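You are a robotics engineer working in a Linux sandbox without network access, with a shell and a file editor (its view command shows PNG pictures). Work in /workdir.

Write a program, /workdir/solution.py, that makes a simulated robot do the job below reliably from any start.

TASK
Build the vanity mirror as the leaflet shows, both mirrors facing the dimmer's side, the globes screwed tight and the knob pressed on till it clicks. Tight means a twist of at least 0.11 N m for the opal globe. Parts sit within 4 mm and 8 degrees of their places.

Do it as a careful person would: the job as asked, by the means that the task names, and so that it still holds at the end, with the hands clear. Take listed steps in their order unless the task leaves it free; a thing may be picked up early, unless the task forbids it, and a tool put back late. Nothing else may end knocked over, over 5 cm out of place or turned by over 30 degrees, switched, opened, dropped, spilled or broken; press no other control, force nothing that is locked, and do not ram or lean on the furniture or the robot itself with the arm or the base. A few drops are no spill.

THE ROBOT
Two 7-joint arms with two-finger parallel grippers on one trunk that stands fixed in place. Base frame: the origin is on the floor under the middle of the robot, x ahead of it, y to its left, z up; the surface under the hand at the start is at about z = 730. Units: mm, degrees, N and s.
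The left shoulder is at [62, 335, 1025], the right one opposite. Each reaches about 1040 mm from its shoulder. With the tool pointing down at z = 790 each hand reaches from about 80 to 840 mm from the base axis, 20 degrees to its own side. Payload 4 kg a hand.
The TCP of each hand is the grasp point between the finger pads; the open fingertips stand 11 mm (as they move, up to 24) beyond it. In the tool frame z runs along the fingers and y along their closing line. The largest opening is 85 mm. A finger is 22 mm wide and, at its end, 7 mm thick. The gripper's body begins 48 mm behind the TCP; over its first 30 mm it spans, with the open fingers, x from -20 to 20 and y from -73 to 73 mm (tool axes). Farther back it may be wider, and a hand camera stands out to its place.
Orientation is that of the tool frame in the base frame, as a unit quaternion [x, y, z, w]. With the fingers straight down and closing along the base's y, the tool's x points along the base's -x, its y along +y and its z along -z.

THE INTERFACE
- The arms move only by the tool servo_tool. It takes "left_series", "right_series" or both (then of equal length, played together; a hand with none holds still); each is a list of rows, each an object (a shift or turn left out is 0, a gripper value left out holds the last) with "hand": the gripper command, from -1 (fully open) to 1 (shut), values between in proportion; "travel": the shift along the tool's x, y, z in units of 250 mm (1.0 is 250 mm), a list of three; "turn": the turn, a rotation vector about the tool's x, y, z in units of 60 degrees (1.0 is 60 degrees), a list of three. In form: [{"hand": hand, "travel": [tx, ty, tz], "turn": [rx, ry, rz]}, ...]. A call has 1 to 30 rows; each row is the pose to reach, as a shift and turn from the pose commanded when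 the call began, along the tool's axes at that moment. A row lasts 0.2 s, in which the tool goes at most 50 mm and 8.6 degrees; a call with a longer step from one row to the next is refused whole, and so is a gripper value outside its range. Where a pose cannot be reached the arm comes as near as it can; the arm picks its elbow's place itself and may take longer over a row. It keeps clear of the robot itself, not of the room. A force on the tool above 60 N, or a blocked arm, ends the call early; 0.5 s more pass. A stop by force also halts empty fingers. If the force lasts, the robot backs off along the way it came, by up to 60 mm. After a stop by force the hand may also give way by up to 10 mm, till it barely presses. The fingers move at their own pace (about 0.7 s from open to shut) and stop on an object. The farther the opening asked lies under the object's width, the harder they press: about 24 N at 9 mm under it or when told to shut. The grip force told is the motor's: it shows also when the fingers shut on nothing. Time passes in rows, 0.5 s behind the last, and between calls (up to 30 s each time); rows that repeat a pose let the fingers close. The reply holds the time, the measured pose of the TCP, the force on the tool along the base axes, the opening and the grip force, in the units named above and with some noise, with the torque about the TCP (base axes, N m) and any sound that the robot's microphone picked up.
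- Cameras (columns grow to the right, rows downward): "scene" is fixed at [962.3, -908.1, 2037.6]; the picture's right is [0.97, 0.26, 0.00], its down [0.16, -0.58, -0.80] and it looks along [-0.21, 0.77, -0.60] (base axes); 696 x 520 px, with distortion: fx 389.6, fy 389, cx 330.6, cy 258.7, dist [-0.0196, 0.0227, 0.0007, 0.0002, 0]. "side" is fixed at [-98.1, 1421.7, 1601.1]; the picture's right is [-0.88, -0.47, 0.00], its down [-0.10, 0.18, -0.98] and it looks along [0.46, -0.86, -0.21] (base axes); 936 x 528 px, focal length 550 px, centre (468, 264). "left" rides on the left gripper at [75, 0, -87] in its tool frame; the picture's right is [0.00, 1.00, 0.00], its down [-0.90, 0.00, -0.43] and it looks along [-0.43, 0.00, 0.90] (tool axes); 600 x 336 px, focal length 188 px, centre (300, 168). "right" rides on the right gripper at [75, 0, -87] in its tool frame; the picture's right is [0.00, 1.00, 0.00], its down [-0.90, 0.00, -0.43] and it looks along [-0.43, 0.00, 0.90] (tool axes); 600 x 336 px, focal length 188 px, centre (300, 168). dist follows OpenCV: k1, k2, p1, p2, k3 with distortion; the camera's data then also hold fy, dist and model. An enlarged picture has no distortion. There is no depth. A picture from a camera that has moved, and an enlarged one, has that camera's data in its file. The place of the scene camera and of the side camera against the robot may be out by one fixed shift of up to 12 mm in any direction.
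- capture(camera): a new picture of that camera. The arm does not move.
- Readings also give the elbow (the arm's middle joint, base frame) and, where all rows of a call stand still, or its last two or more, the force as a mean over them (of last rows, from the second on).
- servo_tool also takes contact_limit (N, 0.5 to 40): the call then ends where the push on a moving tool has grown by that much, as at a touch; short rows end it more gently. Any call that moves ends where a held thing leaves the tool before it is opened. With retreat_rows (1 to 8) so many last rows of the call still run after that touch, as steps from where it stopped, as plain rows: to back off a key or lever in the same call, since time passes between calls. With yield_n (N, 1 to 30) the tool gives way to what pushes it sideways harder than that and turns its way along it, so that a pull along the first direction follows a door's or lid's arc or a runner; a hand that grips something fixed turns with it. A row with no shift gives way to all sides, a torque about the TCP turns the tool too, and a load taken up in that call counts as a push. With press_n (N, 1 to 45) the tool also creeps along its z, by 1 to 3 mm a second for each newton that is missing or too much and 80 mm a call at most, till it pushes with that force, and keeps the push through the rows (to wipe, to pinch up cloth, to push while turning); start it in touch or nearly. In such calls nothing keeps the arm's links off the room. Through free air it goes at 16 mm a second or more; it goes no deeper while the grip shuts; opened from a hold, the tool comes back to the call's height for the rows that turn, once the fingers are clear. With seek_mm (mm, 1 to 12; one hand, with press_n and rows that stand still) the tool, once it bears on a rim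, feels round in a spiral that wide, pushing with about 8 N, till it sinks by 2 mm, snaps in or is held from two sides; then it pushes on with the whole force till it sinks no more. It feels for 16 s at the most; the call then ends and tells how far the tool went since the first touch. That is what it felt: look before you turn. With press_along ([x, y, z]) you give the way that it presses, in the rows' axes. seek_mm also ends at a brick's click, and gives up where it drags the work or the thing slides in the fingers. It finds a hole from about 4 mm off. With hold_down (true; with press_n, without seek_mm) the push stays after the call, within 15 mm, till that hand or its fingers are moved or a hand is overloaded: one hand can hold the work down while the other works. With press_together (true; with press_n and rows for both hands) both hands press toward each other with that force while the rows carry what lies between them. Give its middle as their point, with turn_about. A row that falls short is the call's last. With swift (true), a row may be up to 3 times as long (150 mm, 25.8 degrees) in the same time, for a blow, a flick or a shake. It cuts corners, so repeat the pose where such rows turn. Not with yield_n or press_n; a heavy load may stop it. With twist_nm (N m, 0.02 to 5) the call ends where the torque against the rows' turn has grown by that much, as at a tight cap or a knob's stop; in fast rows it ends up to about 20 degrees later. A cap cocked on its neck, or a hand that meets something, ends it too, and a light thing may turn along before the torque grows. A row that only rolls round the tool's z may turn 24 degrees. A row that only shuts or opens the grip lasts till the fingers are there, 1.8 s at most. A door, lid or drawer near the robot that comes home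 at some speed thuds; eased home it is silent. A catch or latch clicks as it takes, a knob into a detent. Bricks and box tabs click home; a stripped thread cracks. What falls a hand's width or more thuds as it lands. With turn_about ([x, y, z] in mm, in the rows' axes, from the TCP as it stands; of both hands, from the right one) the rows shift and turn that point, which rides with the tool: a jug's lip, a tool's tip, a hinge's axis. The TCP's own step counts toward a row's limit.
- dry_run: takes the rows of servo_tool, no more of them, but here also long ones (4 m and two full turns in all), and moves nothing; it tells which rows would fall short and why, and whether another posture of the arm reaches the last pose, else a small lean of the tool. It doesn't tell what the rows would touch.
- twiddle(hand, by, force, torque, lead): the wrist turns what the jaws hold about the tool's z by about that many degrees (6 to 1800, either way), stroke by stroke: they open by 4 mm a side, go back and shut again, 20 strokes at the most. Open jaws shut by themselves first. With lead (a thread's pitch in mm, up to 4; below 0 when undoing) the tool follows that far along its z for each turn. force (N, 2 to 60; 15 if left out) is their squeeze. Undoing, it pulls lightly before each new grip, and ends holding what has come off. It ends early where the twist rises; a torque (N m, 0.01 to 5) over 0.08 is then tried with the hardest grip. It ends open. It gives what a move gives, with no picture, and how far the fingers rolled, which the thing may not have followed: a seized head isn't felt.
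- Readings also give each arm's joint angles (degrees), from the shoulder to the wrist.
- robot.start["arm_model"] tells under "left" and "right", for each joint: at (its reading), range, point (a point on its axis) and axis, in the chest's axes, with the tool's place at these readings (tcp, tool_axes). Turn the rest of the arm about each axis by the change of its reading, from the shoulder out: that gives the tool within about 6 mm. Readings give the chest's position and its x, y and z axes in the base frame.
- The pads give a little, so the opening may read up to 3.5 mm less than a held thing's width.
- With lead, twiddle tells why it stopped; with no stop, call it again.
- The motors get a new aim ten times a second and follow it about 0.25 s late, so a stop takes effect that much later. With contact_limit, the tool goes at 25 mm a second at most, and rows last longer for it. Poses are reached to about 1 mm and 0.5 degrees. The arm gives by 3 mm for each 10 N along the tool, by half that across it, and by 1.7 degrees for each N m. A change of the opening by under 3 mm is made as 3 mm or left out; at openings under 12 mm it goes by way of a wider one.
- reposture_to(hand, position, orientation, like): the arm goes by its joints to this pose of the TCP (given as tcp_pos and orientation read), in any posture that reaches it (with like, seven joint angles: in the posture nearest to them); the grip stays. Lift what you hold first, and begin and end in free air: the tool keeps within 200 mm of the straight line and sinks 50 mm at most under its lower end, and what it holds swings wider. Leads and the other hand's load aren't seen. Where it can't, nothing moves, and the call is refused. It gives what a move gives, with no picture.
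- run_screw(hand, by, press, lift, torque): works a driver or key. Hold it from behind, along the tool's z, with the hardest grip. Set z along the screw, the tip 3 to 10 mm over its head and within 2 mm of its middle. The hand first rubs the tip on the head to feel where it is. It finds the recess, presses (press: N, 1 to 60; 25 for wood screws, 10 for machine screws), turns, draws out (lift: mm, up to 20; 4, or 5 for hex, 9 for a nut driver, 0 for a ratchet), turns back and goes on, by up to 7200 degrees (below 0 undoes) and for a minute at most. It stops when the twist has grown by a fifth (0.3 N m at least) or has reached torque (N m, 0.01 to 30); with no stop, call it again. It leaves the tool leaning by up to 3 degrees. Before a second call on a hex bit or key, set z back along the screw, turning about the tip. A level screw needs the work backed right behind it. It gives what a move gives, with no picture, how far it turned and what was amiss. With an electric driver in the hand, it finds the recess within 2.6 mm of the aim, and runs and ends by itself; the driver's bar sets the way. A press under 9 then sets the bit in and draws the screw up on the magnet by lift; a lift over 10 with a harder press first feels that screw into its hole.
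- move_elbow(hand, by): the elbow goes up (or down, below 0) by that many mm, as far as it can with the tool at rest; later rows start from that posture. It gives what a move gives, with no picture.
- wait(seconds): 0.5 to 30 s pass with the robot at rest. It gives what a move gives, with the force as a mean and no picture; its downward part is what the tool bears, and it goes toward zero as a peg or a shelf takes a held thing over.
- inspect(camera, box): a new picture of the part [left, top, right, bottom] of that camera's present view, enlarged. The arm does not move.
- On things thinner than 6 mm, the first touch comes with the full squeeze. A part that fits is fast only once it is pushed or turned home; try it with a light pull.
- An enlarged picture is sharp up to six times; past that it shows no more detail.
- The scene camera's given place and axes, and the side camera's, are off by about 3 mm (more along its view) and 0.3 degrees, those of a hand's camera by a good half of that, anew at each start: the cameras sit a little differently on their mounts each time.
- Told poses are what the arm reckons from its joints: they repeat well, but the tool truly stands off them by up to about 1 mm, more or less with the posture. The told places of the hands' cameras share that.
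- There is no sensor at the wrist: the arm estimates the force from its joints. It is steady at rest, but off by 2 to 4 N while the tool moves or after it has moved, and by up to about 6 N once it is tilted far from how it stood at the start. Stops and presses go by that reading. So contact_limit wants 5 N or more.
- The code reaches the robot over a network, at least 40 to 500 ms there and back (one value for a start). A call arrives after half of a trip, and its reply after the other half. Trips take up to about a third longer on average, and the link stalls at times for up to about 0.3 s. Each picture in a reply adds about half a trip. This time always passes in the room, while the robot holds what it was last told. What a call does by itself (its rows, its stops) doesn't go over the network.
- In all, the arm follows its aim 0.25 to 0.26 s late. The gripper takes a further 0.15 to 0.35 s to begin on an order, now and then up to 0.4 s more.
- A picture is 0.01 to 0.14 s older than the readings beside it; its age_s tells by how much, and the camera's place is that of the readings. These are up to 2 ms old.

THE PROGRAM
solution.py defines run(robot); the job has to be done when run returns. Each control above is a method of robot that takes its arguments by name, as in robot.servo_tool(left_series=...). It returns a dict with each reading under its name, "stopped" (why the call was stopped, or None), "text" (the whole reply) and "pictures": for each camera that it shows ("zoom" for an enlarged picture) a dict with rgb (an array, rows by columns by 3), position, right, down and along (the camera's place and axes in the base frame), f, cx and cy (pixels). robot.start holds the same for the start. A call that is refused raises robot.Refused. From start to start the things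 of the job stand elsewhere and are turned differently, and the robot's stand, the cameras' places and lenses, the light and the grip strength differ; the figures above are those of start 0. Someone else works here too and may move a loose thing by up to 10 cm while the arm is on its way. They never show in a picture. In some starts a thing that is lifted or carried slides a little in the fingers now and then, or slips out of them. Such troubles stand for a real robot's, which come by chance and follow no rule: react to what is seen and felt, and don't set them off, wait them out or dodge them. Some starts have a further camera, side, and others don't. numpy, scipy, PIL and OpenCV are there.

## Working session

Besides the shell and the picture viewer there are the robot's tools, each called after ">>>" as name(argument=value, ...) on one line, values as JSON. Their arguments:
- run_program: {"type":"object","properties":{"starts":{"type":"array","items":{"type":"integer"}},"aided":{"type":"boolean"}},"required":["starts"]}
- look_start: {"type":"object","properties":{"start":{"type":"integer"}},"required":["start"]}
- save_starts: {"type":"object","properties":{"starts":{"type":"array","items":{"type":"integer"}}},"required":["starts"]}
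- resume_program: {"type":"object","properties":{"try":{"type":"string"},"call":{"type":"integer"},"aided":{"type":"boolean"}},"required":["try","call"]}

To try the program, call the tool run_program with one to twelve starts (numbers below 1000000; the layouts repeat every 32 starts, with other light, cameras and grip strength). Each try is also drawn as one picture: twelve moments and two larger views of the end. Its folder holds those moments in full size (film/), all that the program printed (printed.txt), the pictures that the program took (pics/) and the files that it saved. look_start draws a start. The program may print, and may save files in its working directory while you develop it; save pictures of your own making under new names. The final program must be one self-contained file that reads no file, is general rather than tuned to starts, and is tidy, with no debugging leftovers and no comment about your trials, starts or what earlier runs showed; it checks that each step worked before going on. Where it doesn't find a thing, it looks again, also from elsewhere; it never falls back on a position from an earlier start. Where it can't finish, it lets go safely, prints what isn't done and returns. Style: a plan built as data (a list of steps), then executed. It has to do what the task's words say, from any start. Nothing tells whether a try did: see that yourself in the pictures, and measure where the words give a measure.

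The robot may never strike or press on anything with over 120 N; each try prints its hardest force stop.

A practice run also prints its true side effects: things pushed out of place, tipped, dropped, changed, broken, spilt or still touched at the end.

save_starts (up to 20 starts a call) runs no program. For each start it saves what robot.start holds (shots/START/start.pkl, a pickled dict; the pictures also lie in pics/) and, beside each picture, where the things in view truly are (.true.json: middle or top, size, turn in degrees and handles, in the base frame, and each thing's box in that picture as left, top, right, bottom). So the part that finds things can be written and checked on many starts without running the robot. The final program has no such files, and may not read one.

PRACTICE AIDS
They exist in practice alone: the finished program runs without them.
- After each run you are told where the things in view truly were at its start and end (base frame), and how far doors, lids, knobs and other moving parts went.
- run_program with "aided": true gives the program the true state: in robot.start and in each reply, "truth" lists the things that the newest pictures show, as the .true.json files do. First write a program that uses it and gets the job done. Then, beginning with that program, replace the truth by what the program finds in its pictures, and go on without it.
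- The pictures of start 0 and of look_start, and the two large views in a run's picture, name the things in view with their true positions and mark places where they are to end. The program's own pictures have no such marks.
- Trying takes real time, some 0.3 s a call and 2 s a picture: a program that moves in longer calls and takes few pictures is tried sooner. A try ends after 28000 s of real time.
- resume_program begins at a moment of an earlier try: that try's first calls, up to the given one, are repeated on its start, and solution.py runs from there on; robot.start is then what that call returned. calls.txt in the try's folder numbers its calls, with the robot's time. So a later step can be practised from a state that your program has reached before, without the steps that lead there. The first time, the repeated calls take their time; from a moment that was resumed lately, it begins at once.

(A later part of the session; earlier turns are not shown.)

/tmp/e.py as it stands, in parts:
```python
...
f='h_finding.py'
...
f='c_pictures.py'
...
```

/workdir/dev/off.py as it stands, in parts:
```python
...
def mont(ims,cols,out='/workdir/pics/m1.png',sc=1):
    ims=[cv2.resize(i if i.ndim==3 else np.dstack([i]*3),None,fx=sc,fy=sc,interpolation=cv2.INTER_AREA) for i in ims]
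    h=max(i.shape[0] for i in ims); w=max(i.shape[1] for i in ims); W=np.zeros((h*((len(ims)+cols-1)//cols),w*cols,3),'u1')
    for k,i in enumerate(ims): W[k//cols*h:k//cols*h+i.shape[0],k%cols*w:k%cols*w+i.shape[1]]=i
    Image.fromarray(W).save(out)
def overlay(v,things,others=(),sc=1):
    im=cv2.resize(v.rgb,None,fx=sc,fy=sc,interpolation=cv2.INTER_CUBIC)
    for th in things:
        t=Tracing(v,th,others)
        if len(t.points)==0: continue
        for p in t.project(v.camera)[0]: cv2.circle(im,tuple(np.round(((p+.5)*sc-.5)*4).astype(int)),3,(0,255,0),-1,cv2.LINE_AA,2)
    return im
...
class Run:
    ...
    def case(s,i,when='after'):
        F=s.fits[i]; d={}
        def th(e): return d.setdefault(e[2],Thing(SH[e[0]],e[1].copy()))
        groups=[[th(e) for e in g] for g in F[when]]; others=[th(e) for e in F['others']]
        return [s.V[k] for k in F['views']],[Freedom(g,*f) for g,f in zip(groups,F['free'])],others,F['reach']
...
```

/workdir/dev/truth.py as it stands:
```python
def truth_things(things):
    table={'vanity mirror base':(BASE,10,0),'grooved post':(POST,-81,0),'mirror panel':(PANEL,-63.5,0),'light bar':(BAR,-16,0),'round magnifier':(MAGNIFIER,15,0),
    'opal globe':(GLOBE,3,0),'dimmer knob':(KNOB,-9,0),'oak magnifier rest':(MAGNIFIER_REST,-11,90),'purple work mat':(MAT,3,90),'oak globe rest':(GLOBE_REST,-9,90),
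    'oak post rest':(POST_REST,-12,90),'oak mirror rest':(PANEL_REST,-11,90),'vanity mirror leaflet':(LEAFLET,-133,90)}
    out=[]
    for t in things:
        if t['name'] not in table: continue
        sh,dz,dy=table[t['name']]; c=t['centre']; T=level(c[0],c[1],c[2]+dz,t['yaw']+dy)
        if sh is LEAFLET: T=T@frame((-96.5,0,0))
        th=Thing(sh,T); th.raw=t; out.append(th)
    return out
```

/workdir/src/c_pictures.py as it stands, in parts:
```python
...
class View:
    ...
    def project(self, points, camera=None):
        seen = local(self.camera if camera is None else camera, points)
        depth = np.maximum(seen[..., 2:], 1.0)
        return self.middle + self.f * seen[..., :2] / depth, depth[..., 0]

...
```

>>> run_program(starts=[68,69,78,36,65,66,70,71], aided=true)

```text
start 68: the program ran to its end; ended at 1550 s after 748 calls; force stops 0; side effects: none; picture: runs/030_start68/film.png
truly, at the start (base frame, mm): vanity mirror base middle [343.0, -33.0, 756.0], turned -120.0 degrees; grooved post middle [313.0, 234.0, 822.0], turned -92.0 degrees; grooved post middle [310.0, 164.0, 822.0], turned 178.0 degrees; mirror panel middle [468.0, 243.0, 804.0], turned -92.0 degrees; light bar middle [518.0, -218.0, 752.0], turned 87.0 degrees; round magnifier middle [290.0, -466.0, 777.0], turned -166.0 degrees; opal globe middle [276.0, -279.0, 750.0], turned 161.0 degrees; opal globe middle [344.0, -223.0, 750.0], turned -113.0 degrees; opal globe middle [483.0, -420.0, 750.0], turned -177.0 degrees; opal globe middle [608.0, -283.0, 744.0], turned -45.0 degrees; dimmer knob middle [224.0, -199.0, 745.0], turned 60.0 degrees; purple work mat middle [388.0, -34.0, 733.0], turned -92.0 degrees; oak post rest middle [311.0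, 199.0, 748.0], turned -92.0 degrees; oak mirror rest middle [468.0, 243.0, 747.0], turned -92.0 degrees; vanity mirror leaflet middle [690.0, -20.0, 863.0], turned -90.0 degrees; oak globe rest middle [403.0, -325.0, 745.0], turned -92.0 degrees
truly, at the end (base frame, mm): vanity mirror base middle [343.0, -32.0, 756.0], turned -120.0 degrees; grooved post middle [312.0, -129.0, 825.0], turned 60.0 degrees; grooved post middle [413.0, 43.0, 825.0], turned -121.0 degrees; mirror panel middle [363.0, -43.0, 829.0], turned -120.0 degrees; light bar middle [362.0, -42.0, 910.0], turned -120.0 degrees; round magnifier middle [345.0, 31.0, 791.0], turned -121.0 degrees; opal globe middle [345.0, -72.0, 941.0], turned -65.0 degrees; opal globe middle [309.0, -133.0, 941.0], turned -67.0 degrees; opal globe middle [380.0, -12.0, 941.0], turned -56.0 degrees; opal globe middle [415.0, 48.0, 941.0], turned -86.0 degrees; dimmer knob middle [290.0, -65.0, 775.0], turned -76.0 degrees; oak magnifier rest middle [292.0, -351.0, 747.0], turned -92.0 degrees
stand the second post in the base: the left hand did not get through: stopped in row 11 (left hand): the held thing left the tool; the commanded pose is now the measured one
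stand the second post in the base: the right hand did not get through: stopped in row 5 (right hand): the held thing left the tool; the commanded pose is now the measured one
lay the light bar on the posts: the right hand did not get through: stopped in row 5 (right hand): the held thing left the tool; the commanded pose is now the measured one
The vanity mirror is built.
real 959 cpu 158 views 296 rss 566

start 69: the program ran to its end; ended at 1450 s after 876 calls; force stops 0; side effects: none; picture: runs/030_start69/film.png
truly, at the start (base frame, mm): vanity mirror base middle [621.0, 181.0, 756.0], turned -21.0 degrees; grooved post middle [510.0, 395.0, 822.0], turned -90.0 degrees; grooved post middle [510.0, 325.0, 822.0], turned 180.0 degrees; mirror panel middle [665.0, 410.0, 804.0], turned -90.0 degrees; light bar middle [757.0, -210.0, 752.0], turned -57.0 degrees; round magnifier middle [414.0, 0.0, 771.0], turned -22.0 degrees; opal globe middle [724.0, 20.0, 750.0], turned -110.0 degrees; opal globe middle [481.0, 39.0, 750.0], turned 80.0 degrees; opal globe middle [440.0, -47.0, 750.0], turned 102.0 degrees; opal globe middle [527.0, -122.0, 750.0], turned -87.0 degrees; dimmer knob middle [719.0, -47.0, 745.0], turned 36.0 degrees; oak post rest middle [510.0, 360.0, 748.0], turned -90.0 degrees; oak mirror rest middle [665.0, 410.0, 747.0], turned -90.0 degrees; purple work mat middle [595.0, 130.0, 733.0], turned -90.0 degrees; oak magnifier rest middle [510.0, -190.0, 747.0], turned -90.0 degrees; oak globe rest middle [620.0, -160.0, 745.0], turned -90.0 degrees
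truly, at the end (base frame, mm): vanity mirror base middle [621.0, 181.0, 756.0], turned -21.0 degrees; grooved post middle [722.0, 166.0, 825.0], turned 160.0 degrees; grooved post middle [535.0, 237.0, 825.0], turned -21.0 degrees; mirror panel middle [629.0, 202.0, 829.0], turned -21.0 degrees; light bar middle [629.0, 202.0, 910.0], turned -21.0 degrees; round magnifier middle [559.0, 172.0, 791.0], turned -21.0 degrees; opal globe middle [727.0, 165.0, 941.0], turned 137.0 degrees; opal globe middle [662.0, 190.0, 941.0], turned -80.0 degrees; opal globe middle [531.0, 239.0, 941.0], turned 176.0 degrees; opal globe middle [596.0, 214.0, 941.0], turned -111.0 degrees; dimmer knob middle [662.0, 133.0, 775.0], turned 90.0 degrees
set globe 4 in its socket: the globe did not go in
screw globe 4 tight: the globe is not seen at its place
The vanity mirror is built.
real 955 cpu 134 views 376 rss 406

start 78: the program ran to its end; ended at 1474 s after 737 calls; force stops 0; side effects: none; picture: runs/030_start78/film.png
truly, at the start (base frame, mm): vanity mirror base middle [472.0, 120.0, 756.0], turned 173.0 degrees; grooved post middle [405.0, 332.0, 822.0], turned -90.0 degrees; grooved post middle [405.0, 262.0, 822.0], turned 180.0 degrees; mirror panel middle [561.0, 346.0, 804.0], turned -90.0 degrees; light bar middle [608.0, -332.0, 752.0], turned 98.0 degrees; round magnifier middle [450.0, -228.0, 777.0], turned 143.0 degrees; opal globe middle [394.0, -333.0, 750.0], turned -118.0 degrees; opal globe middle [497.0, -45.0, 750.0], turned -63.0 degrees; opal globe middle [375.0, -89.0, 750.0], turned -171.0 degrees; opal globe middle [419.0, -427.0, 744.0], turned -146.0 degrees; dimmer knob middle [359.0, -160.0, 745.0], turned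 -148.0 degrees; purple work mat middle [489.0, 66.0, 733.0], turned -90.0 degrees; vanity mirror leaflet middle [792.0, 53.0, 863.0], turned -92.0 degrees; oak post rest middle [405.0, 297.0, 748.0], turned -90.0 degrees; oak magnifier rest middle [401.0, -253.0, 747.0], turned -90.0 degrees; oak globe rest middle [511.0, -224.0, 745.0], turned -90.0 degrees
truly, at the end (base frame, mm): vanity mirror base middle [472.0, 121.0, 756.0], turned 173.0 degrees; grooved post middle [568.0, 87.0, 825.0], turned 173.0 degrees; grooved post middle [370.0, 111.0, 825.0], turned -7.0 degrees; mirror panel middle [468.0, 99.0, 829.0], turned 173.0 degrees; light bar middle [468.0, 99.0, 910.0], turned 173.0 degrees; round magnifier middle [530.0, 144.0, 791.0], turned 173.0 degrees; opal globe middle [434.0, 103.0, 941.0], turned -154.0 degrees; opal globe middle [573.0, 87.0, 941.0], turned -137.0 degrees; opal globe middle [503.0, 95.0, 941.0], turned 56.0 degrees; opal globe middle [364.0, 111.0, 941.0], turned 96.0 degrees; dimmer knob middle [421.0, 157.0, 775.0], turned 86.0 degrees
stand the magnifier in the base: the magnifier did not go in
The vanity mirror is built.
real 940 cpu 137 views 333 rss 399

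start 36: the program ran to its end; ended at 1216 s after 583 calls; force stops 0; side effects: none; picture: runs/030_start36/film.png
truly, at the start (base frame, mm): vanity mirror base middle [343.0, -32.0, 756.0], turned -120.0 degrees; grooved post middle [313.0, 234.0, 822.0], turned -92.0 degrees; grooved post middle [310.0, 164.0, 822.0], turned 178.0 degrees; mirror panel middle [468.0, 243.0, 804.0], turned -92.0 degrees; light bar middle [519.0, -218.0, 752.0], turned 87.0 degrees; round magnifier middle [291.0, -466.0, 777.0], turned -166.0 degrees; opal globe middle [277.0, -279.0, 750.0], turned 161.0 degrees; opal globe middle [344.0, -223.0, 750.0], turned -113.0 degrees; opal globe middle [483.0, -420.0, 750.0], turned -177.0 degrees; opal globe middle [608.0, -283.0, 744.0], turned -45.0 degrees; dimmer knob middle [224.0, -199.0, 745.0], turned 60.0 degrees; purple work mat middle [388.0, -34.0, 733.0], turned -92.0 degrees; oak post rest middle [311.0, 199.0, 748.0], turned -92.0 degrees; oak globe rest middle [403.0, -325.0, 745.0], turned -92.0 degrees; vanity mirror leaflet middle [690.0, -20.0, 863.0], turned -90.0 degrees; oak magnifier rest middle [292.0, -351.0, 747.0], turned -92.0 degrees
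truly, at the end (base frame, mm): vanity mirror base middle [343.0, -32.0, 756.0], turned -120.0 degrees; grooved post middle [312.0, -130.0, 825.0], turned 59.0 degrees; grooved post middle [413.0, 43.0, 825.0], turned -120.0 degrees; mirror panel middle [362.0, -44.0, 829.0], turned -120.0 degrees; light bar middle [363.0, -43.0, 910.0], turned -120.0 degrees; round magnifier middle [345.0, 30.0, 791.0], turned -121.0 degrees; opal globe middle [345.0, -73.0, 941.0], turned -62.0 degrees; opal globe middle [310.0, -134.0, 941.0], turned -68.0 degrees; opal globe middle [380.0, -13.0, 941.0], turned -52.0 degrees; opal globe middle [415.0, 48.0, 941.0], turned -86.0 degrees; dimmer knob middle [290.0, -65.0, 775.0], turned -76.0 degrees; oak magnifier rest middle [292.0, -351.0, 747.0], turned -92.0 degrees
The vanity mirror is built.
real 790 cpu 107 views 232 rss 391

start 65: the program ran to its end; ended at 1305 s after 602 calls; force stops 0; side effects: none; picture: runs/030_start65/film.png
truly, at the start (base frame, mm): vanity mirror base middle [582.0, 162.0, 756.0], turned -69.0 degrees; grooved post middle [457.0, 408.0, 822.0], turned -89.0 degrees; grooved post middle [458.0, 338.0, 822.0], turned -179.0 degrees; mirror panel middle [612.0, 425.0, 804.0], turned -89.0 degrees; light bar middle [670.0, -144.0, 752.0], turned -89.0 degrees; round magnifier middle [520.0, -303.0, 777.0], turned 7.0 degrees; opal globe middle [410.0, -57.0, 750.0], turned -115.0 degrees; opal globe middle [475.0, -61.0, 750.0], turned 36.0 degrees; opal globe middle [576.0, -251.0, 769.0], turned -60.0 degrees; opal globe middle [764.0, -127.0, 744.0], turned 147.0 degrees; dimmer knob middle [421.0, 8.0, 745.0], turned 14.0 degrees; purple work mat middle [546.0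, 144.0, 733.0], turned -89.0 degrees; oak magnifier rest middle [466.0, -177.0, 747.0], turned -89.0 degrees; oak post rest middle [458.0, 373.0, 748.0], turned -89.0 degrees; oak globe rest middle [575.0, -146.0, 745.0], turned -89.0 degrees; oak mirror rest middle [612.0, 425.0, 747.0], turned -89.0 degrees
truly, at the end (base frame, mm): vanity mirror base middle [582.0, 162.0, 756.0], turned -69.0 degrees; grooved post middle [567.0, 263.0, 825.0], turned -69.0 degrees; grooved post middle [637.0, 76.0, 825.0], turned 111.0 degrees; mirror panel middle [602.0, 170.0, 829.0], turned -69.0 degrees; light bar middle [602.0, 170.0, 910.0], turned -69.0 degrees; round magnifier middle [535.0, 203.0, 791.0], turned -70.0 degrees; opal globe middle [589.0, 203.0, 941.0], turned 177.0 degrees; opal globe middle [614.0, 138.0, 941.0], turned -137.0 degrees; opal globe middle [564.0, 268.0, 941.0], turned -99.0 degrees; opal globe middle [639.0, 72.0, 941.0], turned 165.0 degrees; dimmer knob middle [573.0, 100.0, 775.0], turned 121.0 degrees; oak post rest middle [457.0, 373.0, 748.0], turned -89.0 degrees
set the knob on its shaft: the knob is no longer where it was
The vanity mirror is built.
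real 829 cpu 128 views 249 rss 399

start 66: the program ran to its end; ended at 1266 s after 625 calls; force stops 0; side effects: none; picture: runs/030_start66/film.png
truly, at the start (base frame, mm): vanity mirror base middle [442.0, 84.0, 756.0], turned -14.0 degrees; grooved post middle [342.0, 344.0, 822.0], turned -89.0 degrees; grooved post middle [343.0, 274.0, 822.0], turned -179.0 degrees; mirror panel middle [497.0, 361.0, 804.0], turned -89.0 degrees; light bar middle [438.0, -385.0, 750.0], turned 6.0 degrees; round magnifier middle [395.0, -211.0, 777.0], turned -55.0 degrees; opal globe middle [367.0, -48.0, 750.0], turned -61.0 degrees; opal globe middle [486.0, -56.0, 750.0], turned -140.0 degrees; opal globe middle [526.0, -167.0, 750.0], turned 34.0 degrees; opal globe middle [627.0, -301.0, 744.0], turned 43.0 degrees; dimmer knob middle [589.0, -215.0, 745.0], turned -33.0 degrees; purple work mat middle [430.0, 80.0, 733.0], turned -89.0 degrees; oak globe rest middle [458.0, -209.0, 745.0], turned -89.0 degrees; oak magnifier rest middle [348.0, -241.0, 747.0], turned -89.0 degrees; vanity mirror leaflet middle [743.0, 69.0, 863.0], turned -90.0 degrees; oak post rest middle [342.0, 309.0, 748.0], turned -89.0 degrees
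truly, at the end (base frame, mm): vanity mirror base middle [442.0, 84.0, 756.0], turned -14.0 degrees; grooved post middle [545.0, 82.0, 825.0], turned 167.0 degrees; grooved post middle [350.0, 129.0, 825.0], turned -14.0 degrees; mirror panel middle [448.0, 106.0, 829.0], turned -13.0 degrees; light bar middle [448.0, 106.0, 910.0], turned 167.0 degrees; round magnifier middle [381.0, 68.0, 791.0], turned -14.0 degrees; opal globe middle [345.0, 130.0, 941.0], turned -134.0 degrees; opal globe middle [550.0, 82.0, 941.0], turned 130.0 degrees; opal globe middle [413.0, 114.0, 941.0], turned -114.0 degrees; opal globe middle [482.0, 98.0, 941.0], turned -49.0 degrees; dimmer knob middle [488.0, 42.0, 775.0], turned 59.0 degrees
stand the second post in the base: the left hand did not get through: stopped in row 4 (left hand): the held thing left the tool; the commanded pose is now the measured one
The vanity mirror is built.
real 802 cpu 109 views 263 rss 564

start 70: the program ran to its end; ended at 1444 s after 711 calls; force stops 0; side effects: none; picture: runs/030_start70/film.png
truly, at the start (base frame, mm): vanity mirror base middle [625.0, 193.0, 756.0], turned 24.0 degrees; grooved post middle [498.0, 402.0, 822.0], turned -89.0 degrees; grooved post middle [499.0, 332.0, 822.0], turned -179.0 degrees; mirror panel middle [653.0, 419.0, 804.0], turned -89.0 degrees; light bar middle [718.0, -106.0, 752.0], turned 94.0 degrees; round magnifier middle [544.0, -156.0, 777.0], turned -53.0 degrees; opal globe middle [662.0, -50.0, 750.0], turned 31.0 degrees; opal globe middle [616.0, -116.0, 769.0], turned -89.0 degrees; opal globe middle [618.0, -311.0, 750.0], turned -140.0 degrees; opal globe middle [488.0, -273.0, 750.0], turned 13.0 degrees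; dimmer knob middle [461.0, 14.0, 745.0], turned -172.0 degrees; oak post rest middle [498.0, 367.0, 748.0], turned -89.0 degrees; oak magnifier rest middle [507.0, -183.0, 747.0], turned -89.0 degrees; purple work mat middle [587.0, 138.0, 733.0], turned -89.0 degrees; oak mirror rest middle [653.0, 419.0, 747.0], turned -89.0 degrees; oak globe rest middle [616.0, -151.0, 745.0], turned -89.0 degrees
truly, at the end (base frame, mm): vanity mirror base middle [625.0, 193.0, 756.0], turned 24.0 degrees; grooved post middle [525.0, 172.0, 825.0], turned 24.0 degrees; grooved post middle [708.0, 254.0, 825.0], turned -156.0 degrees; mirror panel middle [616.0, 213.0, 829.0], turned 24.0 degrees; light bar middle [616.0, 213.0, 910.0], turned 24.0 degrees; round magnifier middle [588.0, 143.0, 791.0], turned 24.0 degrees; opal globe middle [711.0, 256.0, 941.0], turned -119.0 degrees; opal globe middle [520.0, 169.0, 941.0], turned 116.0 degrees; opal globe middle [647.0, 227.0, 941.0], turned -138.0 degrees; opal globe middle [584.0, 198.0, 941.0], turned 173.0 degrees; dimmer knob middle [688.0, 188.0, 775.0], turned 63.0 degrees
The vanity mirror is built.
real 940 cpu 112 views 326 rss 396

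start 71: the program ran to its end; ended at 1233 s after 549 calls; force stops 0; side effects: none; picture: runs/030_start71/film.png
truly, at the start (base frame, mm): vanity mirror base middle [424.0, -24.0, 756.0], turned -17.0 degrees; grooved post middle [370.0, 283.0, 822.0], turned -90.0 degrees; grooved post middle [370.0, 213.0, 822.0], turned -180.0 degrees; mirror panel middle [525.0, 298.0, 804.0], turned -90.0 degrees; light bar middle [651.0, -330.0, 751.0], turned -180.0 degrees; round magnifier middle [411.0, -281.0, 777.0], turned -147.0 degrees; opal globe middle [401.0, -421.0, 750.0], turned -36.0 degrees; opal globe middle [662.0, -267.0, 744.0], turned -47.0 degrees; opal globe middle [306.0, -154.0, 750.0], turned 86.0 degrees; opal globe middle [245.0, -305.0, 744.0], turned 166.0 degrees; dimmer knob middle [276.0, -228.0, 742.0], turned 102.0 degrees; vanity mirror leaflet middle [740.0, 43.0, 863.0], turned -90.0 degrees; oak globe rest middle [481.0, -272.0, 745.0], turned -90.0 degrees; purple work mat middle [456.0, 18.0, 733.0], turned -90.0 degrees; oak magnifier rest middle [371.0, -302.0, 747.0], turned -90.0 degrees; oak mirror rest middle [525.0, 298.0, 747.0], turned -90.0 degrees
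truly, at the end (base frame, mm): vanity mirror base middle [424.0, -24.0, 756.0], turned -17.0 degrees; grooved post middle [526.0, -32.0, 825.0], turned 163.0 degrees; grooved post middle [335.0, 26.0, 825.0], turned -17.0 degrees; mirror panel middle [431.0, -3.0, 829.0], turned -17.0 degrees; light bar middle [431.0, -3.0, 910.0], turned -17.0 degrees; round magnifier middle [363.0, -37.0, 791.0], turned -17.0 degrees; opal globe middle [464.0, -13.0, 941.0], turned -85.0 degrees; opal globe middle [330.0, 27.0, 941.0], turned -71.0 degrees; opal globe middle [397.0, 7.0, 941.0], turned 99.0 degrees; opal globe middle [531.0, -33.0, 941.0], turned 76.0 degrees; dimmer knob middle [468.0, -69.0, 775.0], turned -2.0 degrees
The vanity mirror is built.
real 770 cpu 87 views 232 rss 398
```

```bash
cd /workdir; cat dev/ctx.sh; grep -n "!!" runs/030_start69/debug.txt | cut -c1-150; grep -n "!!" runs/030_start78/debug.txt | cut -c1-150; for s in 68 69 78 36 65 66 70 71; do echo $s $(grep -c "^[0-9]* lower" runs/030_start$s/debug.txt) lowers $(grep -c "^[0-9]* put_down" runs/030_start$s/debug.txt) putdowns; done
```

```text
#!/bin/bash
# ctx.sh run start [before] [after] [nth trouble]
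f=/workdir/runs/$1_start$2/debug.txt
n=$(grep -n '!!' $f | grep -v take_stock | sed -n "${5:-1}p" | cut -d: -f1)
sed -n "$((n-${3:-25})),$((n+${4:-3}))p" $f | cut -c1-${W:-190}
612:963 !! put_down: Trouble the globe did not go in
613:963 !! build_in: Trouble the globe did not go in
702:1108 !! check_seat: Trouble the globe is not seen at its place
703:1108 !! screw_tight: Trouble the globe is not seen at its place
581:1251 !! put_down: Trouble the magnifier did not go in
582:1251 !! build_in: Trouble the magnifier did not go in
68 12 lowers 14 putdowns
69 25 lowers 12 putdowns
78 24 lowers 12 putdowns
36 10 lowers 10 putdowns
65 11 lowers 11 putdowns
66 11 lowers 11 putdowns
70 18 lowers 10 putdowns
71 10 lowers 10 putdowns
```

```bash
cd /workdir; awk '/build_in/{n++} n==10' runs/030_start78/debug.txt | head -0; n=$(grep -n "build_in.*magnifier" runs/030_start78/debug.txt | head -1 | cut -d: -f1); sed -n "$n,+130p" runs/030_start78/debug.txt | grep -v " base s\|sight (\|close_views\|examine" | cut -c1-175
```

```text
1062 build_in (call 439) magnifier  
1062 locate_base (call 439)
1084     best#807+3 v190+2 magnifier s564 e0.92 m0.93 q0.77 450.1,-227.7,792.7 y143.4 t0.1 mv 1.5/0.6 T 0.1,0.3,0.7 y143 t0
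1084     best#810+2 v190+2 magnifier s564 e0.92 m0.93 q0.77 450.1,-227.6,792.7 y143.4 t0.1 mv 0.0/0.0 T 0.1,0.3,0.7 y143 t0
1084     best#812+4 v190+2 magnifier s563 e0.92 m0.92 q0.77 450.1,-227.9,792.1 y143.5 t0.0 mv 0.8/0.2 T 0.1,0.1,0.1 y143 t0
1084   plan magnifier [ 450. -228.  777.] cost 4.5 cpu 0.1 left direct lean 25 tilt 25
1084 pick_up (call 450) magnifier 
1099     fit#816 v192+1 magnifier s421 e0.94 m0.95 q0.84 450.7,-227.8,792.2 y143.4 t0.0 mv 0.7/0.1 T 0.7,0.2,0.2 y143 t0
1103     fit#817 v193+1 magnifier s422 e0.90 m0.97 q0.81 450.7,-227.8,792.2 y143.0 t0.0 mv 0.1/0.3 T 0.7,0.2,0.2 y143 t0
1108 put_down (call 461) left 
1124     best#818+5 v194+3 magnifier s838 e0.78 m0.98 q0.65 529.9,144.3,858.2 y173.5 t1.7 mv 1.4/1.9 T -2.5,1.4,0.2 y174 t7
1124     fit#823 v194+3 magnifier s838 e0.79 m0.98 q0.65 529.9,144.3,858.1 y173.5 t1.7 mv 1.4/1.9 T -2.6,1.4,0.1 y174 t7
1130     best#824+5 v197+3 magnifier s842 e0.74 m0.97 q0.58 529.5,144.9,829.2 y173.2 t0.6 mv 1.4/2.4 T -1.7,1.0,0.2 y173 t8
1130     fit#829 v197+3 magnifier s846 e0.74 m0.97 q0.58 529.5,145.1,829.3 y173.3 t0.8 mv 0.3/0.2 T -1.7,1.1,0.3 y173 t8
1130 lower (call 474) left  
1134   call 476 servo_tool {'contact_limit': 6.0} stop: stopped in row 4 (left hand): the force on the tool changed by as much as w heard: None pos [529.4, 145.7, 825.2] F [0.
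1135     best#830+5 v200+3 magnifier s851 e0.74 m0.98 q0.58 529.2,143.7,833.7 y173.2 t0.2 mv 0.4/0.2 T -1.7,0.7,-0.3 y173 t9
1135     fit#835 v200+3 magnifier s851 e0.74 m0.98 q0.58 529.2,143.7,833.7 y173.2 t0.1 mv 0.4/0.2 T -1.8,0.7,-0.3 y173 t9
1139     best#836+5 v203+3 magnifier s843 e0.73 m0.98 q0.57 529.3,143.9,830.3 y173.8 t0.3 mv 0.6/0.6 T -2.8,0.8,0.3 y174 t9
1139     fit#841 v203+3 magnifier s849 e0.74 m0.98 q0.58 529.3,143.8,830.2 y173.9 t0.2 mv 0.6/0.5 T -2.8,0.8,0.2 y174 t9
1139 lower (call 485) left  
1144   call 487 servo_tool {'contact_limit': 6.0} stop: stopped in row 4 (left hand): the force on the tool changed by as much as w heard: None pos [529.7, 145.9, 825.1] F [0.
1146     best#842+5 v206+3 magnifier s848 e0.74 m0.98 q0.59 529.0,144.5,834.0 y173.2 t0.7 mv 0.4/0.1 T -1.9,0.5,-0.0 y173 t10
1146     fit#847 v206+3 magnifier s848 e0.74 m0.98 q0.59 528.9,144.5,834.0 y173.2 t0.6 mv 0.3/0.1 T -1.9,0.6,-0.0 y173 t10
1150     best#848+5 v209+3 magnifier s847 e0.73 m0.97 q0.58 529.8,144.1,830.2 y173.3 t0.6 mv 0.6/0.5 T -2.2,0.9,0.2 y173 t9
1150     fit#853 v209+3 magnifier s847 e0.73 m0.97 q0.58 529.8,144.1,830.1 y173.3 t0.6 mv 0.6/0.5 T -2.2,0.9,0.1 y173 t9
1150 lower (call 496) left  
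1154   call 498 servo_tool {'contact_limit': 6.0} stop: stopped in row 4 (left hand): the force on the tool changed by as much as w heard: None pos [529.5, 145.8, 825.1] F [-1
1156     best#854+5 v212+3 magnifier s847 e0.73 m0.97 q0.58 529.1,143.3,834.1 y173.3 t0.2 mv 0.8/0.2 T -1.8,0.4,0.1 y173 t9
1156     fit#859 v212+3 magnifier s847 e0.73 m0.97 q0.58 529.1,143.3,834.1 y173.3 t0.2 mv 0.8/0.2 T -1.8,0.4,0.1 y173 t9
1160     best#860+5 v215+3 magnifier s847 e0.72 m0.98 q0.57 529.5,144.5,830.6 y173.9 t0.1 mv 0.7/0.6 T -2.5,0.5,0.6 y174 t9
1160     fit#865 v215+3 magnifier s847 e0.73 m0.98 q0.57 529.5,144.5,830.5 y173.9 t0.1 mv 0.7/0.5 T -2.5,0.5,0.5 y174 t9
1160 lower (call 507) left  
1165   call 509 servo_tool {'contact_limit': 6.0} stop: stopped in row 4 (left hand): the force on the tool changed by as much as w heard: None pos [529.7, 147.6, 825.1] F [-0
1166     best#866+5 v218+3 magnifier s844 e0.72 m0.98 q0.57 529.6,145.3,834.1 y173.2 t0.5 mv 0.9/0.1 T -2.3,1.4,0.1 y173 t9
1166     fit#871 v218+3 magnifier s844 e0.72 m0.98 q0.57 529.6,145.3,834.1 y173.2 t0.4 mv 0.9/0.1 T -2.3,1.4,0.1 y173 t9
1170     best#872+5 v221+3 magnifier s844 e0.72 m0.97 q0.56 530.0,144.3,830.5 y173.3 t0.1 mv 0.7/0.3 T -2.0,1.3,0.5 y173 t9
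1170     fit#877 v221+3 magnifier s848 e0.72 m0.97 q0.57 529.9,144.3,830.5 y173.3 t0.2 mv 0.7/0.3 T -2.0,1.3,0.5 y173 t9
1170 lower (call 518) left  
1175   call 520 servo_tool {'contact_limit': 6.0} stop: stopped in row 4 (left hand): the force on the tool changed by as much as w heard: None pos [529.0, 146.3, 825.0] F [0.
1177     best#878+5 v224+3 magnifier s847 e0.72 m0.96 q0.57 528.7,143.7,834.3 y173.3 t0.3 mv 0.8/0.3 T -2.2,0.8,0.3 y173 t9
1177     fit#883 v224+3 magnifier s847 e0.72 m0.96 q0.56 528.7,143.7,834.2 y173.3 t0.4 mv 0.8/0.2 T -2.2,0.8,0.2 y173 t9
1181     best#884+5 v227+3 magnifier s851 e0.74 m0.98 q0.58 529.9,143.7,830.6 y173.3 t0.4 mv 0.7/0.5 T -2.0,0.7,0.6 y173 t9
1181     fit#889 v227+3 magnifier s851 e0.74 m0.98 q0.58 529.9,143.7,830.6 y173.3 t0.4 mv 0.6/0.5 T -2.0,0.7,0.6 y173 t9
1181 lower (call 529) left  
1186   call 531 servo_tool {'contact_limit': 6.0} stop: stopped in row 4 (left hand): the force on the tool changed by as much as w heard: None pos [530.5, 146.3, 824.9] F [0.
1187     best#890+5 v230+3 magnifier s855 e0.74 m0.98 q0.59 530.2,144.3,834.6 y173.2 t0.3 mv 0.8/0.2 T -1.9,1.3,0.6 y173 t9
1187     fit#895 v230+3 magnifier s855 e0.74 m0.98 q0.59 530.2,144.3,834.6 y173.2 t0.3 mv 0.8/0.2 T -1.9,1.3,0.6 y173 t9
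1191     best#896+5 v233+3 magnifier s847 e0.73 m0.98 q0.57 529.6,144.0,830.0 y173.9 t0.0 mv 0.8/0.5 T -2.4,1.0,0.0 y174 t9
1191     fit#901 v233+3 magnifier s847 e0.73 m0.98 q0.57 529.6,144.0,830.0 y173.8 t0.1 mv 0.8/0.5 T -2.4,1.0,-0.0 y174 t9
1191 lower (call 540) left  
1196   call 542 servo_tool {'contact_limit': 6.0} stop: stopped in row 4 (left hand): the force on the tool changed by as much as w heard: None pos [528.5, 146.1, 825.0] F [0.
1198     best#902+5 v236+3 magnifier s852 e0.73 m0.98 q0.58 528.0,143.8,833.5 y173.2 t0.6 mv 0.7/0.3 T -1.9,0.9,0.5 y173 t9
1198     fit#907 v236+3 magnifier s852 e0.73 m0.98 q0.58 528.0,143.8,833.5 y173.2 t0.6 mv 0.7/0.3 T -1.9,0.9,0.5 y173 t9
1202     best#908+5 v239+3 magnifier s827 e0.72 m0.98 q0.56 529.9,144.2,830.6 y173.4 t0.4 mv 1.8/0.4 T -2.1,1.1,0.6 y173 t9
1202     fit#913 v239+3 magnifier s827 e0.72 m0.98 q0.56 529.9,144.2,830.5 y173.4 t0.4 mv 1.8/0.3 T -2.1,1.1,0.5 y173 t9
1202 lower (call 551) left  
1207   call 553 servo_tool {'contact_limit': 6.0} stop: stopped in row 4 (left hand): the force on the tool changed by as much as w heard: None pos [528.9, 146.1, 824.9] F [0.
1208     best#914+5 v242+3 magnifier s849 e0.74 m0.98 q0.59 528.9,143.8,833.9 y173.2 t0.5 mv 0.6/0.4 T -2.2,0.7,0.9 y173 t9
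1208     fit#919 v242+3 magnifier s849 e0.74 m0.98 q0.59 528.9,143.8,833.8 y173.2 t0.5 mv 0.6/0.4 T -2.2,0.8,0.8 y173 t9
1212     best#920+5 v245+3 magnifier s845 e0.72 m0.97 q0.56 529.9,143.7,830.3 y173.5 t0.9 mv 1.1/0.5 T -1.9,0.6,0.3 y173 t10
1212     fit#925 v245+3 magnifier s845 e0.72 m0.97 q0.57 529.9,143.7,830.3 y173.5 t0.8 mv 1.1/0.5 T -1.9,0.6,0.3 y173 t10
1212 lower (call 562) left  
1218   call 564 servo_tool {'contact_limit': 6.0} stop: stopped in row 4 (left hand): the force on the tool changed by as much as w heard: None pos [530.3, 145.7, 825.1] F [0.
1219     best#926+5 v248+3 magnifier s847 e0.72 m0.98 q0.57 530.8,143.5,834.2 y173.4 t0.4 mv 0.6/0.3 T -2.1,0.5,0.2 y173 t9
1219     fit#931 v248+3 magnifier s847 e0.72 m0.98 q0.57 530.8,143.5,834.1 y173.4 t0.3 mv 0.6/0.3 T -2.1,0.5,0.1 y173 t9
1223     best#932+5 v251+3 magnifier s838 e0.73 m0.98 q0.58 529.1,144.2,830.2 y173.4 t0.3 mv 0.9/0.1 T -2.0,1.3,0.2 y173 t9
1223     fit#937 v251+3 magnifier s842 e0.73 m0.98 q0.58 529.1,144.2,830.2 y173.4 t0.3 mv 0.9/0.1 T -2.0,1.3,0.2 y173 t9
1223 lower (call 573) left  
1228   call 575 servo_tool {'contact_limit': 6.0} stop: stopped in row 4 (left hand): the force on the tool changed by as much as w heard: None pos [531.3, 147.1, 825.0] F [0.
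1229     best#938+5 v254+3 magnifier s846 e0.72 m0.98 q0.57 530.7,145.2,833.8 y173.3 t0.3 mv 0.5/0.2 T -2.3,0.2,0.8 y173 t9
1229     fit#943 v254+3 magnifier s846 e0.72 m0.98 q0.57 530.7,145.2,833.7 y173.3 t0.3 mv 0.4/0.2 T -2.3,0.2,0.7 y173 t9
1233     best#944+5 v257+3 magnifier s849 e0.72 m0.98 q0.57 529.6,143.3,830.4 y173.8 t0.3 mv 0.7/0.2 T -2.4,1.2,0.4 y174 t9
1233     fit#949 v257+3 magnifier s849 e0.72 m0.98 q0.56 529.6,143.3,830.3 y173.8 t0.3 mv 0.7/0.2 T -2.4,1.2,0.3 y174 t9
1233 lower (call 584) left  
1238   call 586 servo_tool {'contact_limit': 6.0} stop: stopped in row 4 (left hand): the force on the tool changed by as much as w heard: None pos [529.5, 147.6, 825.0] F [0.
1240     best#950+5 v260+3 magnifier s852 e0.73 m0.98 q0.58 529.6,145.7,834.4 y173.3 t0.6 mv 0.7/0.2 T -2.2,0.7,0.4 y173 t10
1240     fit#955 v260+3 magnifier s851 e0.73 m0.98 q0.58 529.6,145.7,834.4 y173.3 t0.6 mv 0.7/0.2 T -2.3,0.7,0.4 y173 t10
1244     best#956+5 v263+3 magnifier s848 e0.73 m0.98 q0.57 529.9,144.2,829.9 y173.7 t0.9 mv 0.3/0.7 T -2.3,1.4,-0.1 y174 t9
1244     fit#961 v263+3 magnifier s850 e0.73 m0.98 q0.58 529.8,144.2,829.9 y173.7 t0.9 mv 0.3/0.7 T -2.4,1.4,-0.1 y174 t9
```

```bash
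cd /workdir; n=$(grep -n "build_in.*globe" runs/030_start69/debug.txt | sed -n 4p | cut -d: -f1); sed -n "$n,720p" runs/030_start69/debug.txt | grep -v " base s\|sight (\|close_views\|examine\|best#" | cut -c1-165 | awk 'NR<24 || NR>62'
```

```text
830 build_in (call 398) globe  
830 locate_base (call 398)
842   plan globe [724.  21. 751.] cost 31.6 cpu 0.2 left direct lean 6 tilt 72
842 pick_up (call 406) globe 
846     fit#799 v175+1 globe s161 e0.96 m0.87 q0.95 726.1,27.9,753.8 y70.1 t70.5 mv 0.5/0.2 T -0.5,0.8,1.1 y-109 t71
850     fit#800 v176+1 globe s161 e0.95 m0.88 q0.91 726.1,27.9,753.8 y70.1 t70.5 mv 0.1/0.0 T -0.5,0.7,1.1 y-109 t71
853 put_down (call 414) left 
857     fit#806 v177+3 globe s320 e0.84 m0.76 q0.55 727.4,166.6,995.6 y54.4 t3.1 mv 1.9/3.2 T 1.0,1.7,-0.4 y-106 t3
861     fit#864 v180+3 globe s335 e0.85 m0.80 q0.58 729.0,166.8,971.0 y57.5 t6.5 mv 0.3/1.2 T 3.6,4.5,1.0 y-106 t0
861 lower (call 423) left  
867   call 425 servo_tool {'contact_limit': 6.0} stop: stopped in row 5 (left hand): the force on the tool changed by as much as w heard: None pos [717.4, 150.2, 965
867     fit#870 v183+3 globe s335 e0.83 m0.78 q0.57 727.5,165.5,960.5 y54.9 t0.2 mv 0.9/0.7 T 3.5,4.4,0.4 y-108 t6
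870     fit#876 v186+3 globe s335 e0.82 m0.76 q0.56 727.4,165.0,973.0 y55.0 t0.5 mv 0.6/1.1 T 3.3,4.1,1.0 y-108 t6
872     fit#882 v189+3 globe s331 e0.83 m0.79 q0.57 727.2,165.3,968.4 y54.8 t0.7 mv 0.7/0.8 T 4.1,4.3,0.3 y-108 t7
872 lower (call 437) left  
876   call 439 servo_tool {'contact_limit': 6.0} stop: stopped in row 5 (left hand): the force on the tool changed by as much as w heard: None pos [717.2, 150.8, 965
876     fit#888 v192+3 globe s332 e0.84 m0.79 q0.58 727.6,165.9,960.6 y54.8 t0.3 mv 0.9/0.8 T 3.6,3.9,0.6 y-108 t6
878     fit#894 v195+3 globe s335 e0.81 m0.76 q0.56 726.9,165.9,972.3 y55.1 t1.9 mv 0.6/2.4 T 3.7,4.1,0.2 y-108 t6
880     fit#900 v198+3 globe s325 e0.83 m0.76 q0.57 727.3,165.0,969.2 y54.3 t1.5 mv 0.6/0.9 T 3.5,3.9,0.2 y-109 t6
880 lower (call 451) left  
884   call 453 servo_tool {'contact_limit': 6.0} stop: stopped in row 5 (left hand): the force on the tool changed by as much as w heard: None pos [715.1, 151.1, 965
884     fit#906 v201+3 globe s334 e0.83 m0.76 q0.57 725.6,166.2,960.6 y54.3 t1.1 mv 1.0/0.1 T 3.6,4.0,0.6 y-108 t6
887     fit#912 v204+3 globe s334 e0.80 m0.75 q0.55 725.5,166.1,971.5 y55.6 t0.2 mv 0.7/1.6 T 3.4,4.1,0.5 y-108 t6
953     fit#1102 v273+3 globe s328 e0.83 m0.77 q0.58 730.4,163.5,960.8 y55.1 t1.4 mv 0.4/1.5 T 4.5,4.6,0.7 y-109 t6
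955     fit#1108 v276+3 globe s329 e0.82 m0.77 q0.56 730.6,163.6,972.0 y55.4 t0.6 mv 0.5/1.2 T 3.6,4.6,0.9 y-109 t6
957     fit#1114 v279+3 globe s320 e0.82 m0.76 q0.56 726.9,165.5,969.3 y54.5 t0.7 mv 0.2/0.7 T 4.0,4.6,0.2 y-109 t7
957 lower (call 577) left  
961   call 579 servo_tool {'contact_limit': 6.0} stop: stopped in row 5 (left hand): the force on the tool changed by as much as w heard: None pos [719.7, 151.6, 965
961     fit#1120 v282+3 globe s326 e0.82 m0.75 q0.56 730.8,166.6,960.5 y54.8 t1.1 mv 0.5/1.5 T 3.8,4.4,0.5 y-109 t7
963     fit#1126 v285+3 globe s329 e0.79 m0.72 q0.55 730.4,166.2,972.2 y54.1 t1.1 mv 0.4/1.0 T 3.3,4.2,0.2 y-109 t7
963 !! put_down: Trouble the globe did not go in
963 !! build_in: Trouble the globe did not go in
963 recover (call 586)
966 locate_base (call 587)
966 set_aside (call 589) left
966 put_down (call 589) left 
972     fit#1185 v290+2 globe s318 e0.88 m0.84 q0.78 479.8,-75.8,790.9 y46.7 t76.4 mv 0.2/0.2 T 0.3,0.7,0.0 y-82 t77
977     fit#1191 v292+2 globe s313 e0.87 m0.78 q0.78 481.0,-74.4,760.0 y45.6 t70.2 mv 0.3/0.5 T -0.3,0.2,0.2 y-93 t71
977 lower (call 597) left  
980   call 599 servo_tool {'contact_limit': 6.0} stop: stopped in row 3 (left hand): the force on the tool changed by as much as w heard: None pos [481.3, -75.6, 768
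980     fit#1197 v294+2 globe s314 e0.88 m0.79 q0.79 481.2,-74.5,753.4 y45.9 t70.3 mv 0.2/0.6 T -0.2,0.1,0.7 y-93 t71
980 let_go (call 601) left
983 build_in (call 603) globe  
983 locate_base (call 603)
990   plan globe [474. -79. 751.] cost 10.7 cpu 0.1 left direct lean 36 tilt 35
990 pick_up (call 610) globe 
996     fit#1236 v300+1 globe s158 e0.93 m0.88 q0.89 480.0,-72.8,753.9 y47.1 t70.5 mv 0.8/0.0 T 0.8,0.6,1.2 y-109 t71
999     fit#1237 v301+1 globe s159 e0.92 m0.79 q0.85 480.0,-73.1,753.9 y47.1 t70.5 mv 0.2/0.0 T 0.8,0.4,1.2 y-109 t71
1002 put_down (call 618) left 
1015     fit#1295 v302+3 globe s412 e0.66 m0.59 q0.49 727.4,165.4,994.6 y-51.3 t7.1 mv 0.4/0.3 T 0.0,2.2,-0.4 y137 t2
1022     fit#1353 v305+3 globe s441 e0.68 m0.61 q0.50 727.0,165.8,968.1 y-50.0 t0.9 mv 0.3/1.1 T 1.0,1.9,-1.0 y139 t7
1022 lower (call 631) left  
1029   SHORT left call 633 5/1 goal 722.7,173.4,966.2 y135.7 t143.2 j0 [7.1, 41.6, 14.8, 70.8, -50.5, 60.2, -106.7] j [6.8, 41.9, 14.4, 71.6, -51.1, 59.3, -105.6] mo
1029     fit#1411 v308+3 globe s440 e0.78 m0.77 q0.57 727.8,165.9,958.9 y-49.3 t8.3 mv 0.2/1.0 T -0.5,0.8,-0.0 y138 t8
1034   SHORT left call 637 6/1 goal 723.2,174.0,985.1 y135.4 t142.8 j0 [6.8, 41.9, 14.4, 71.6, -51.1, 59.3, -105.6] j [7.0, 41.6, 14.9, 70.3, -50.3, 60.8, -107.3] mo
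1034     fit#1469 v311+3 globe s440 e0.72 m0.72 q0.53 727.1,164.9,966.9 y-49.9 t8.7 mv 0.7/2.4 T -0.4,0.8,-0.1 y138 t8
1041     fit#1475 v314+3 globe s411 e0.81 m0.78 q0.62 727.2,165.3,968.0 y-49.4 t0.6 mv 0.3/1.4 T -0.7,0.3,-0.1 y138 t0
1041 lower (call 645) left  
1044     fit#1481 v317+3 globe s373 e0.83 m0.82 q0.62 727.4,165.6,954.6 y-50.5 t0.9 mv 0.3/0.8 T -0.5,1.5,-0.4 y137 t0
1044 let_go (call 650) left
1049 check_seat (call 652) globe 
1049     fit#1483 v320+2 globe s340 e0.78 m0.80 q0.58 727.5,165.8,955.0 y-50.6 t0.9 mv 0.6/0.3 T -0.6,0.9,-0.0 y137 t0
1049 screw_tight (call 654) 
1076   call 666 servo_tool {'twist_nm': 0.3} stop: stopped in row 14 (left hand): the torque grew by the amount asked; the com heard: None pos [725.4, 168.5, 961.5] 
1095   call 674 servo_tool {'twist_nm': 0.3} stop: stopped in row 7 (left hand): the torque grew by the amount asked; the comm heard: None pos [724.4, 166.8, 962.0] 
1099 check_seat (call 677) globe 
1099     fit#1486 v324+2 globe s294 e0.82 m0.76 q0.63 726.5,166.1,953.9 y-50.5 t0.5 mv 2.2/0.3 T -0.5,1.2,-0.1 y-59 t0
1108     fit#1488 v324+4 globe s547 e0.84 m0.82 q0.66 726.8,166.0,954.0 y-50.6 t0.5 mv 0.5/0.3 T -0.2,1.0,-0.1 y-59 t0
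1108 !! check_seat: Trouble the globe is not seen at its place
1108 !! screw_tight: Trouble the globe is not seen at its place
1108 recover (call 685)
1108 screw_tight (call 685) 
1180   call 714 servo_tool {'twist_nm': 0.3} stop: stopped in row 8 (left hand): the torque grew by the amount asked; the comm heard: None pos [724.7, 167.8, 961.1] 
1228   call 734 servo_tool {'twist_nm': 0.3} stop: stopped in row 4 (left hand): the torque grew by the amount asked; the comm heard: None pos [724.2, 166.9, 961.9] 
1255   call 746 servo_tool {'twist_nm': 0.3} stop: stopped in row 3 (left hand): the torque grew by the amount asked; the comm heard: None pos [724.4, 166.4, 962.1] 
1283   call 758 servo_tool {'twist_nm': 0.3} stop: stopped in row 10 (left hand): the torque grew by the amount asked; the com heard: None pos [725.2, 168.0, 961.1] 
1290   call 762 servo_tool {'twist_nm': 0.3} stop: stopped in row 3 (left hand): the torque grew by the amount asked; the comm heard: None pos [724.0, 166.7, 961.9] 
1295   call 766 servo_tool {'twist_nm': 0.3} stop: stopped in row 3 (left hand): the torque grew by the amount asked; the comm heard: None pos [724.6, 167.0, 961.8] 
1300 check_seat (call 769) globe 
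1300     fit#1491 v330+2 globe s281 e0.76 m0.78 q0.57 726.9,165.9,949.2 y-50.6 t0.2 mv 0.4/0.1 T -0.1,0.9,0.1 y137 t0
1300 build_in (call 771) magnifier  
1300 locate_base (call 771)
```

```bash
cd /workdir; export PYTHONPATH=$PYTHONPATH:/workdir/dev; grep -n "best#8[0-6]" runs/030_start69/debug.txt | cut -c1-170; python - <<'E'
from off import *
R=Run('030_start69'); ims=[]
for i in (806,864,876):
    V,Fr,O,_=R.case(i); g=Fr[0].things[0]
    th=[t for f in Fr for t in f.things]
    for v in V:
        im=overlay(v,[g],O+[t for t in th if t not in O],2)
        p,d=v.project(g.centre); c=((p+.5)*2).astype(int); r=int(45*v.f/d*2)
        im=cv2.copyMakeBorder(im,r+400,r+400,r+400,r+400,0); c=c+400
        ims.append(cv2.resize(im[c[1]:c[1]+2*r,c[0]:c[0]+2*r],(330,330),interpolation=cv2.INTER_AREA)); print(i,v.source.name,round(d),round(v.f))
mont(ims,3)
E
```

```text
62:64     best#80+8 v7+3 globe s504 e0.92 m0.91 q0.90 525.2,-113.4,754.6 y92.7 t69.8 mv 3.3/10.2 T -1.4,1.1,1.9 y-87 t71
436:857     best#801+5 v177+3 globe s320 e0.84 m0.76 q0.55 727.5,166.6,995.6 y54.6 t3.2 mv 1.9/3.3 T 1.0,1.6,-0.4 y-106 t3
440:861     best#807+5 v180+3 globe s325 e0.76 m0.76 q0.50 727.6,165.2,970.4 y55.6 t2.6 mv 2.8/2.2 T 1.9,2.4,0.4 y-106 t0
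441:861     best#812+17 v180+3 globe s320 e0.81 m0.77 q0.54 728.5,166.1,970.8 y57.3 t3.6 mv 1.3/2.0 T 2.8,3.4,0.8 y-106 t0
442:861     best#829+35 v180+3 globe s338 e0.85 m0.80 q0.59 728.9,166.5,971.0 y57.1 t5.3 mv 0.7/1.8 T 3.4,4.1,1.0 y-106 t0
448:867     best#865+5 v183+3 globe s332 e0.83 m0.77 q0.57 727.6,165.5,960.4 y55.3 t0.4 mv 0.9/0.7 T 3.5,4.4,0.4 y-108 t6Traceback (most recent call last):
  File "<stdin>", line 10, in <module>
TypeError: type numpy.ndarray doesn't define __round__ method
```

View /workdir/pics/m1.png

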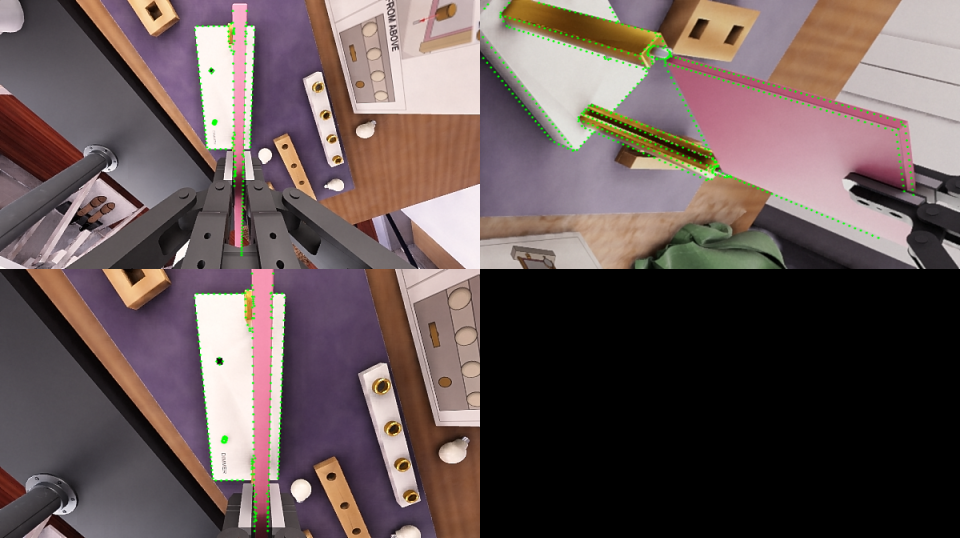

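```bash
cd /workdir; export PYTHONPATH=$PYTHONPATH:/workdir/dev; cat >> dev/off.py <<'E'
def crops(R,idx,rad=45,size=330):
    ims=[]
    for i in idx:
        V,Fr,O,_=R.case(i); g=Fr[0].things[0]; th=[t for f in Fr for t in f.things]
        for v in V:
            im=overlay(v,[g],O+[t for t in th if t not in O],2)
            p,d=v.project(g.centre); c=((p+.5)*2).astype(int); r=int(rad*v.f/d*2)
            im=cv2.copyMakeBorder(im,r+600,r+600,r+600,r+600,0); c=c+600
            ims.append(cv2.resize(im[c[1]:c[1]+2*r,c[0]:c[0]+2*r],(size,size),interpolation=cv2.INTER_AREA))
    return ims
E
python - <<'E'
from off import *
mont(crops(Run('030_start69'),(806,864,876)),3)
E
```

```text
(no output)
```

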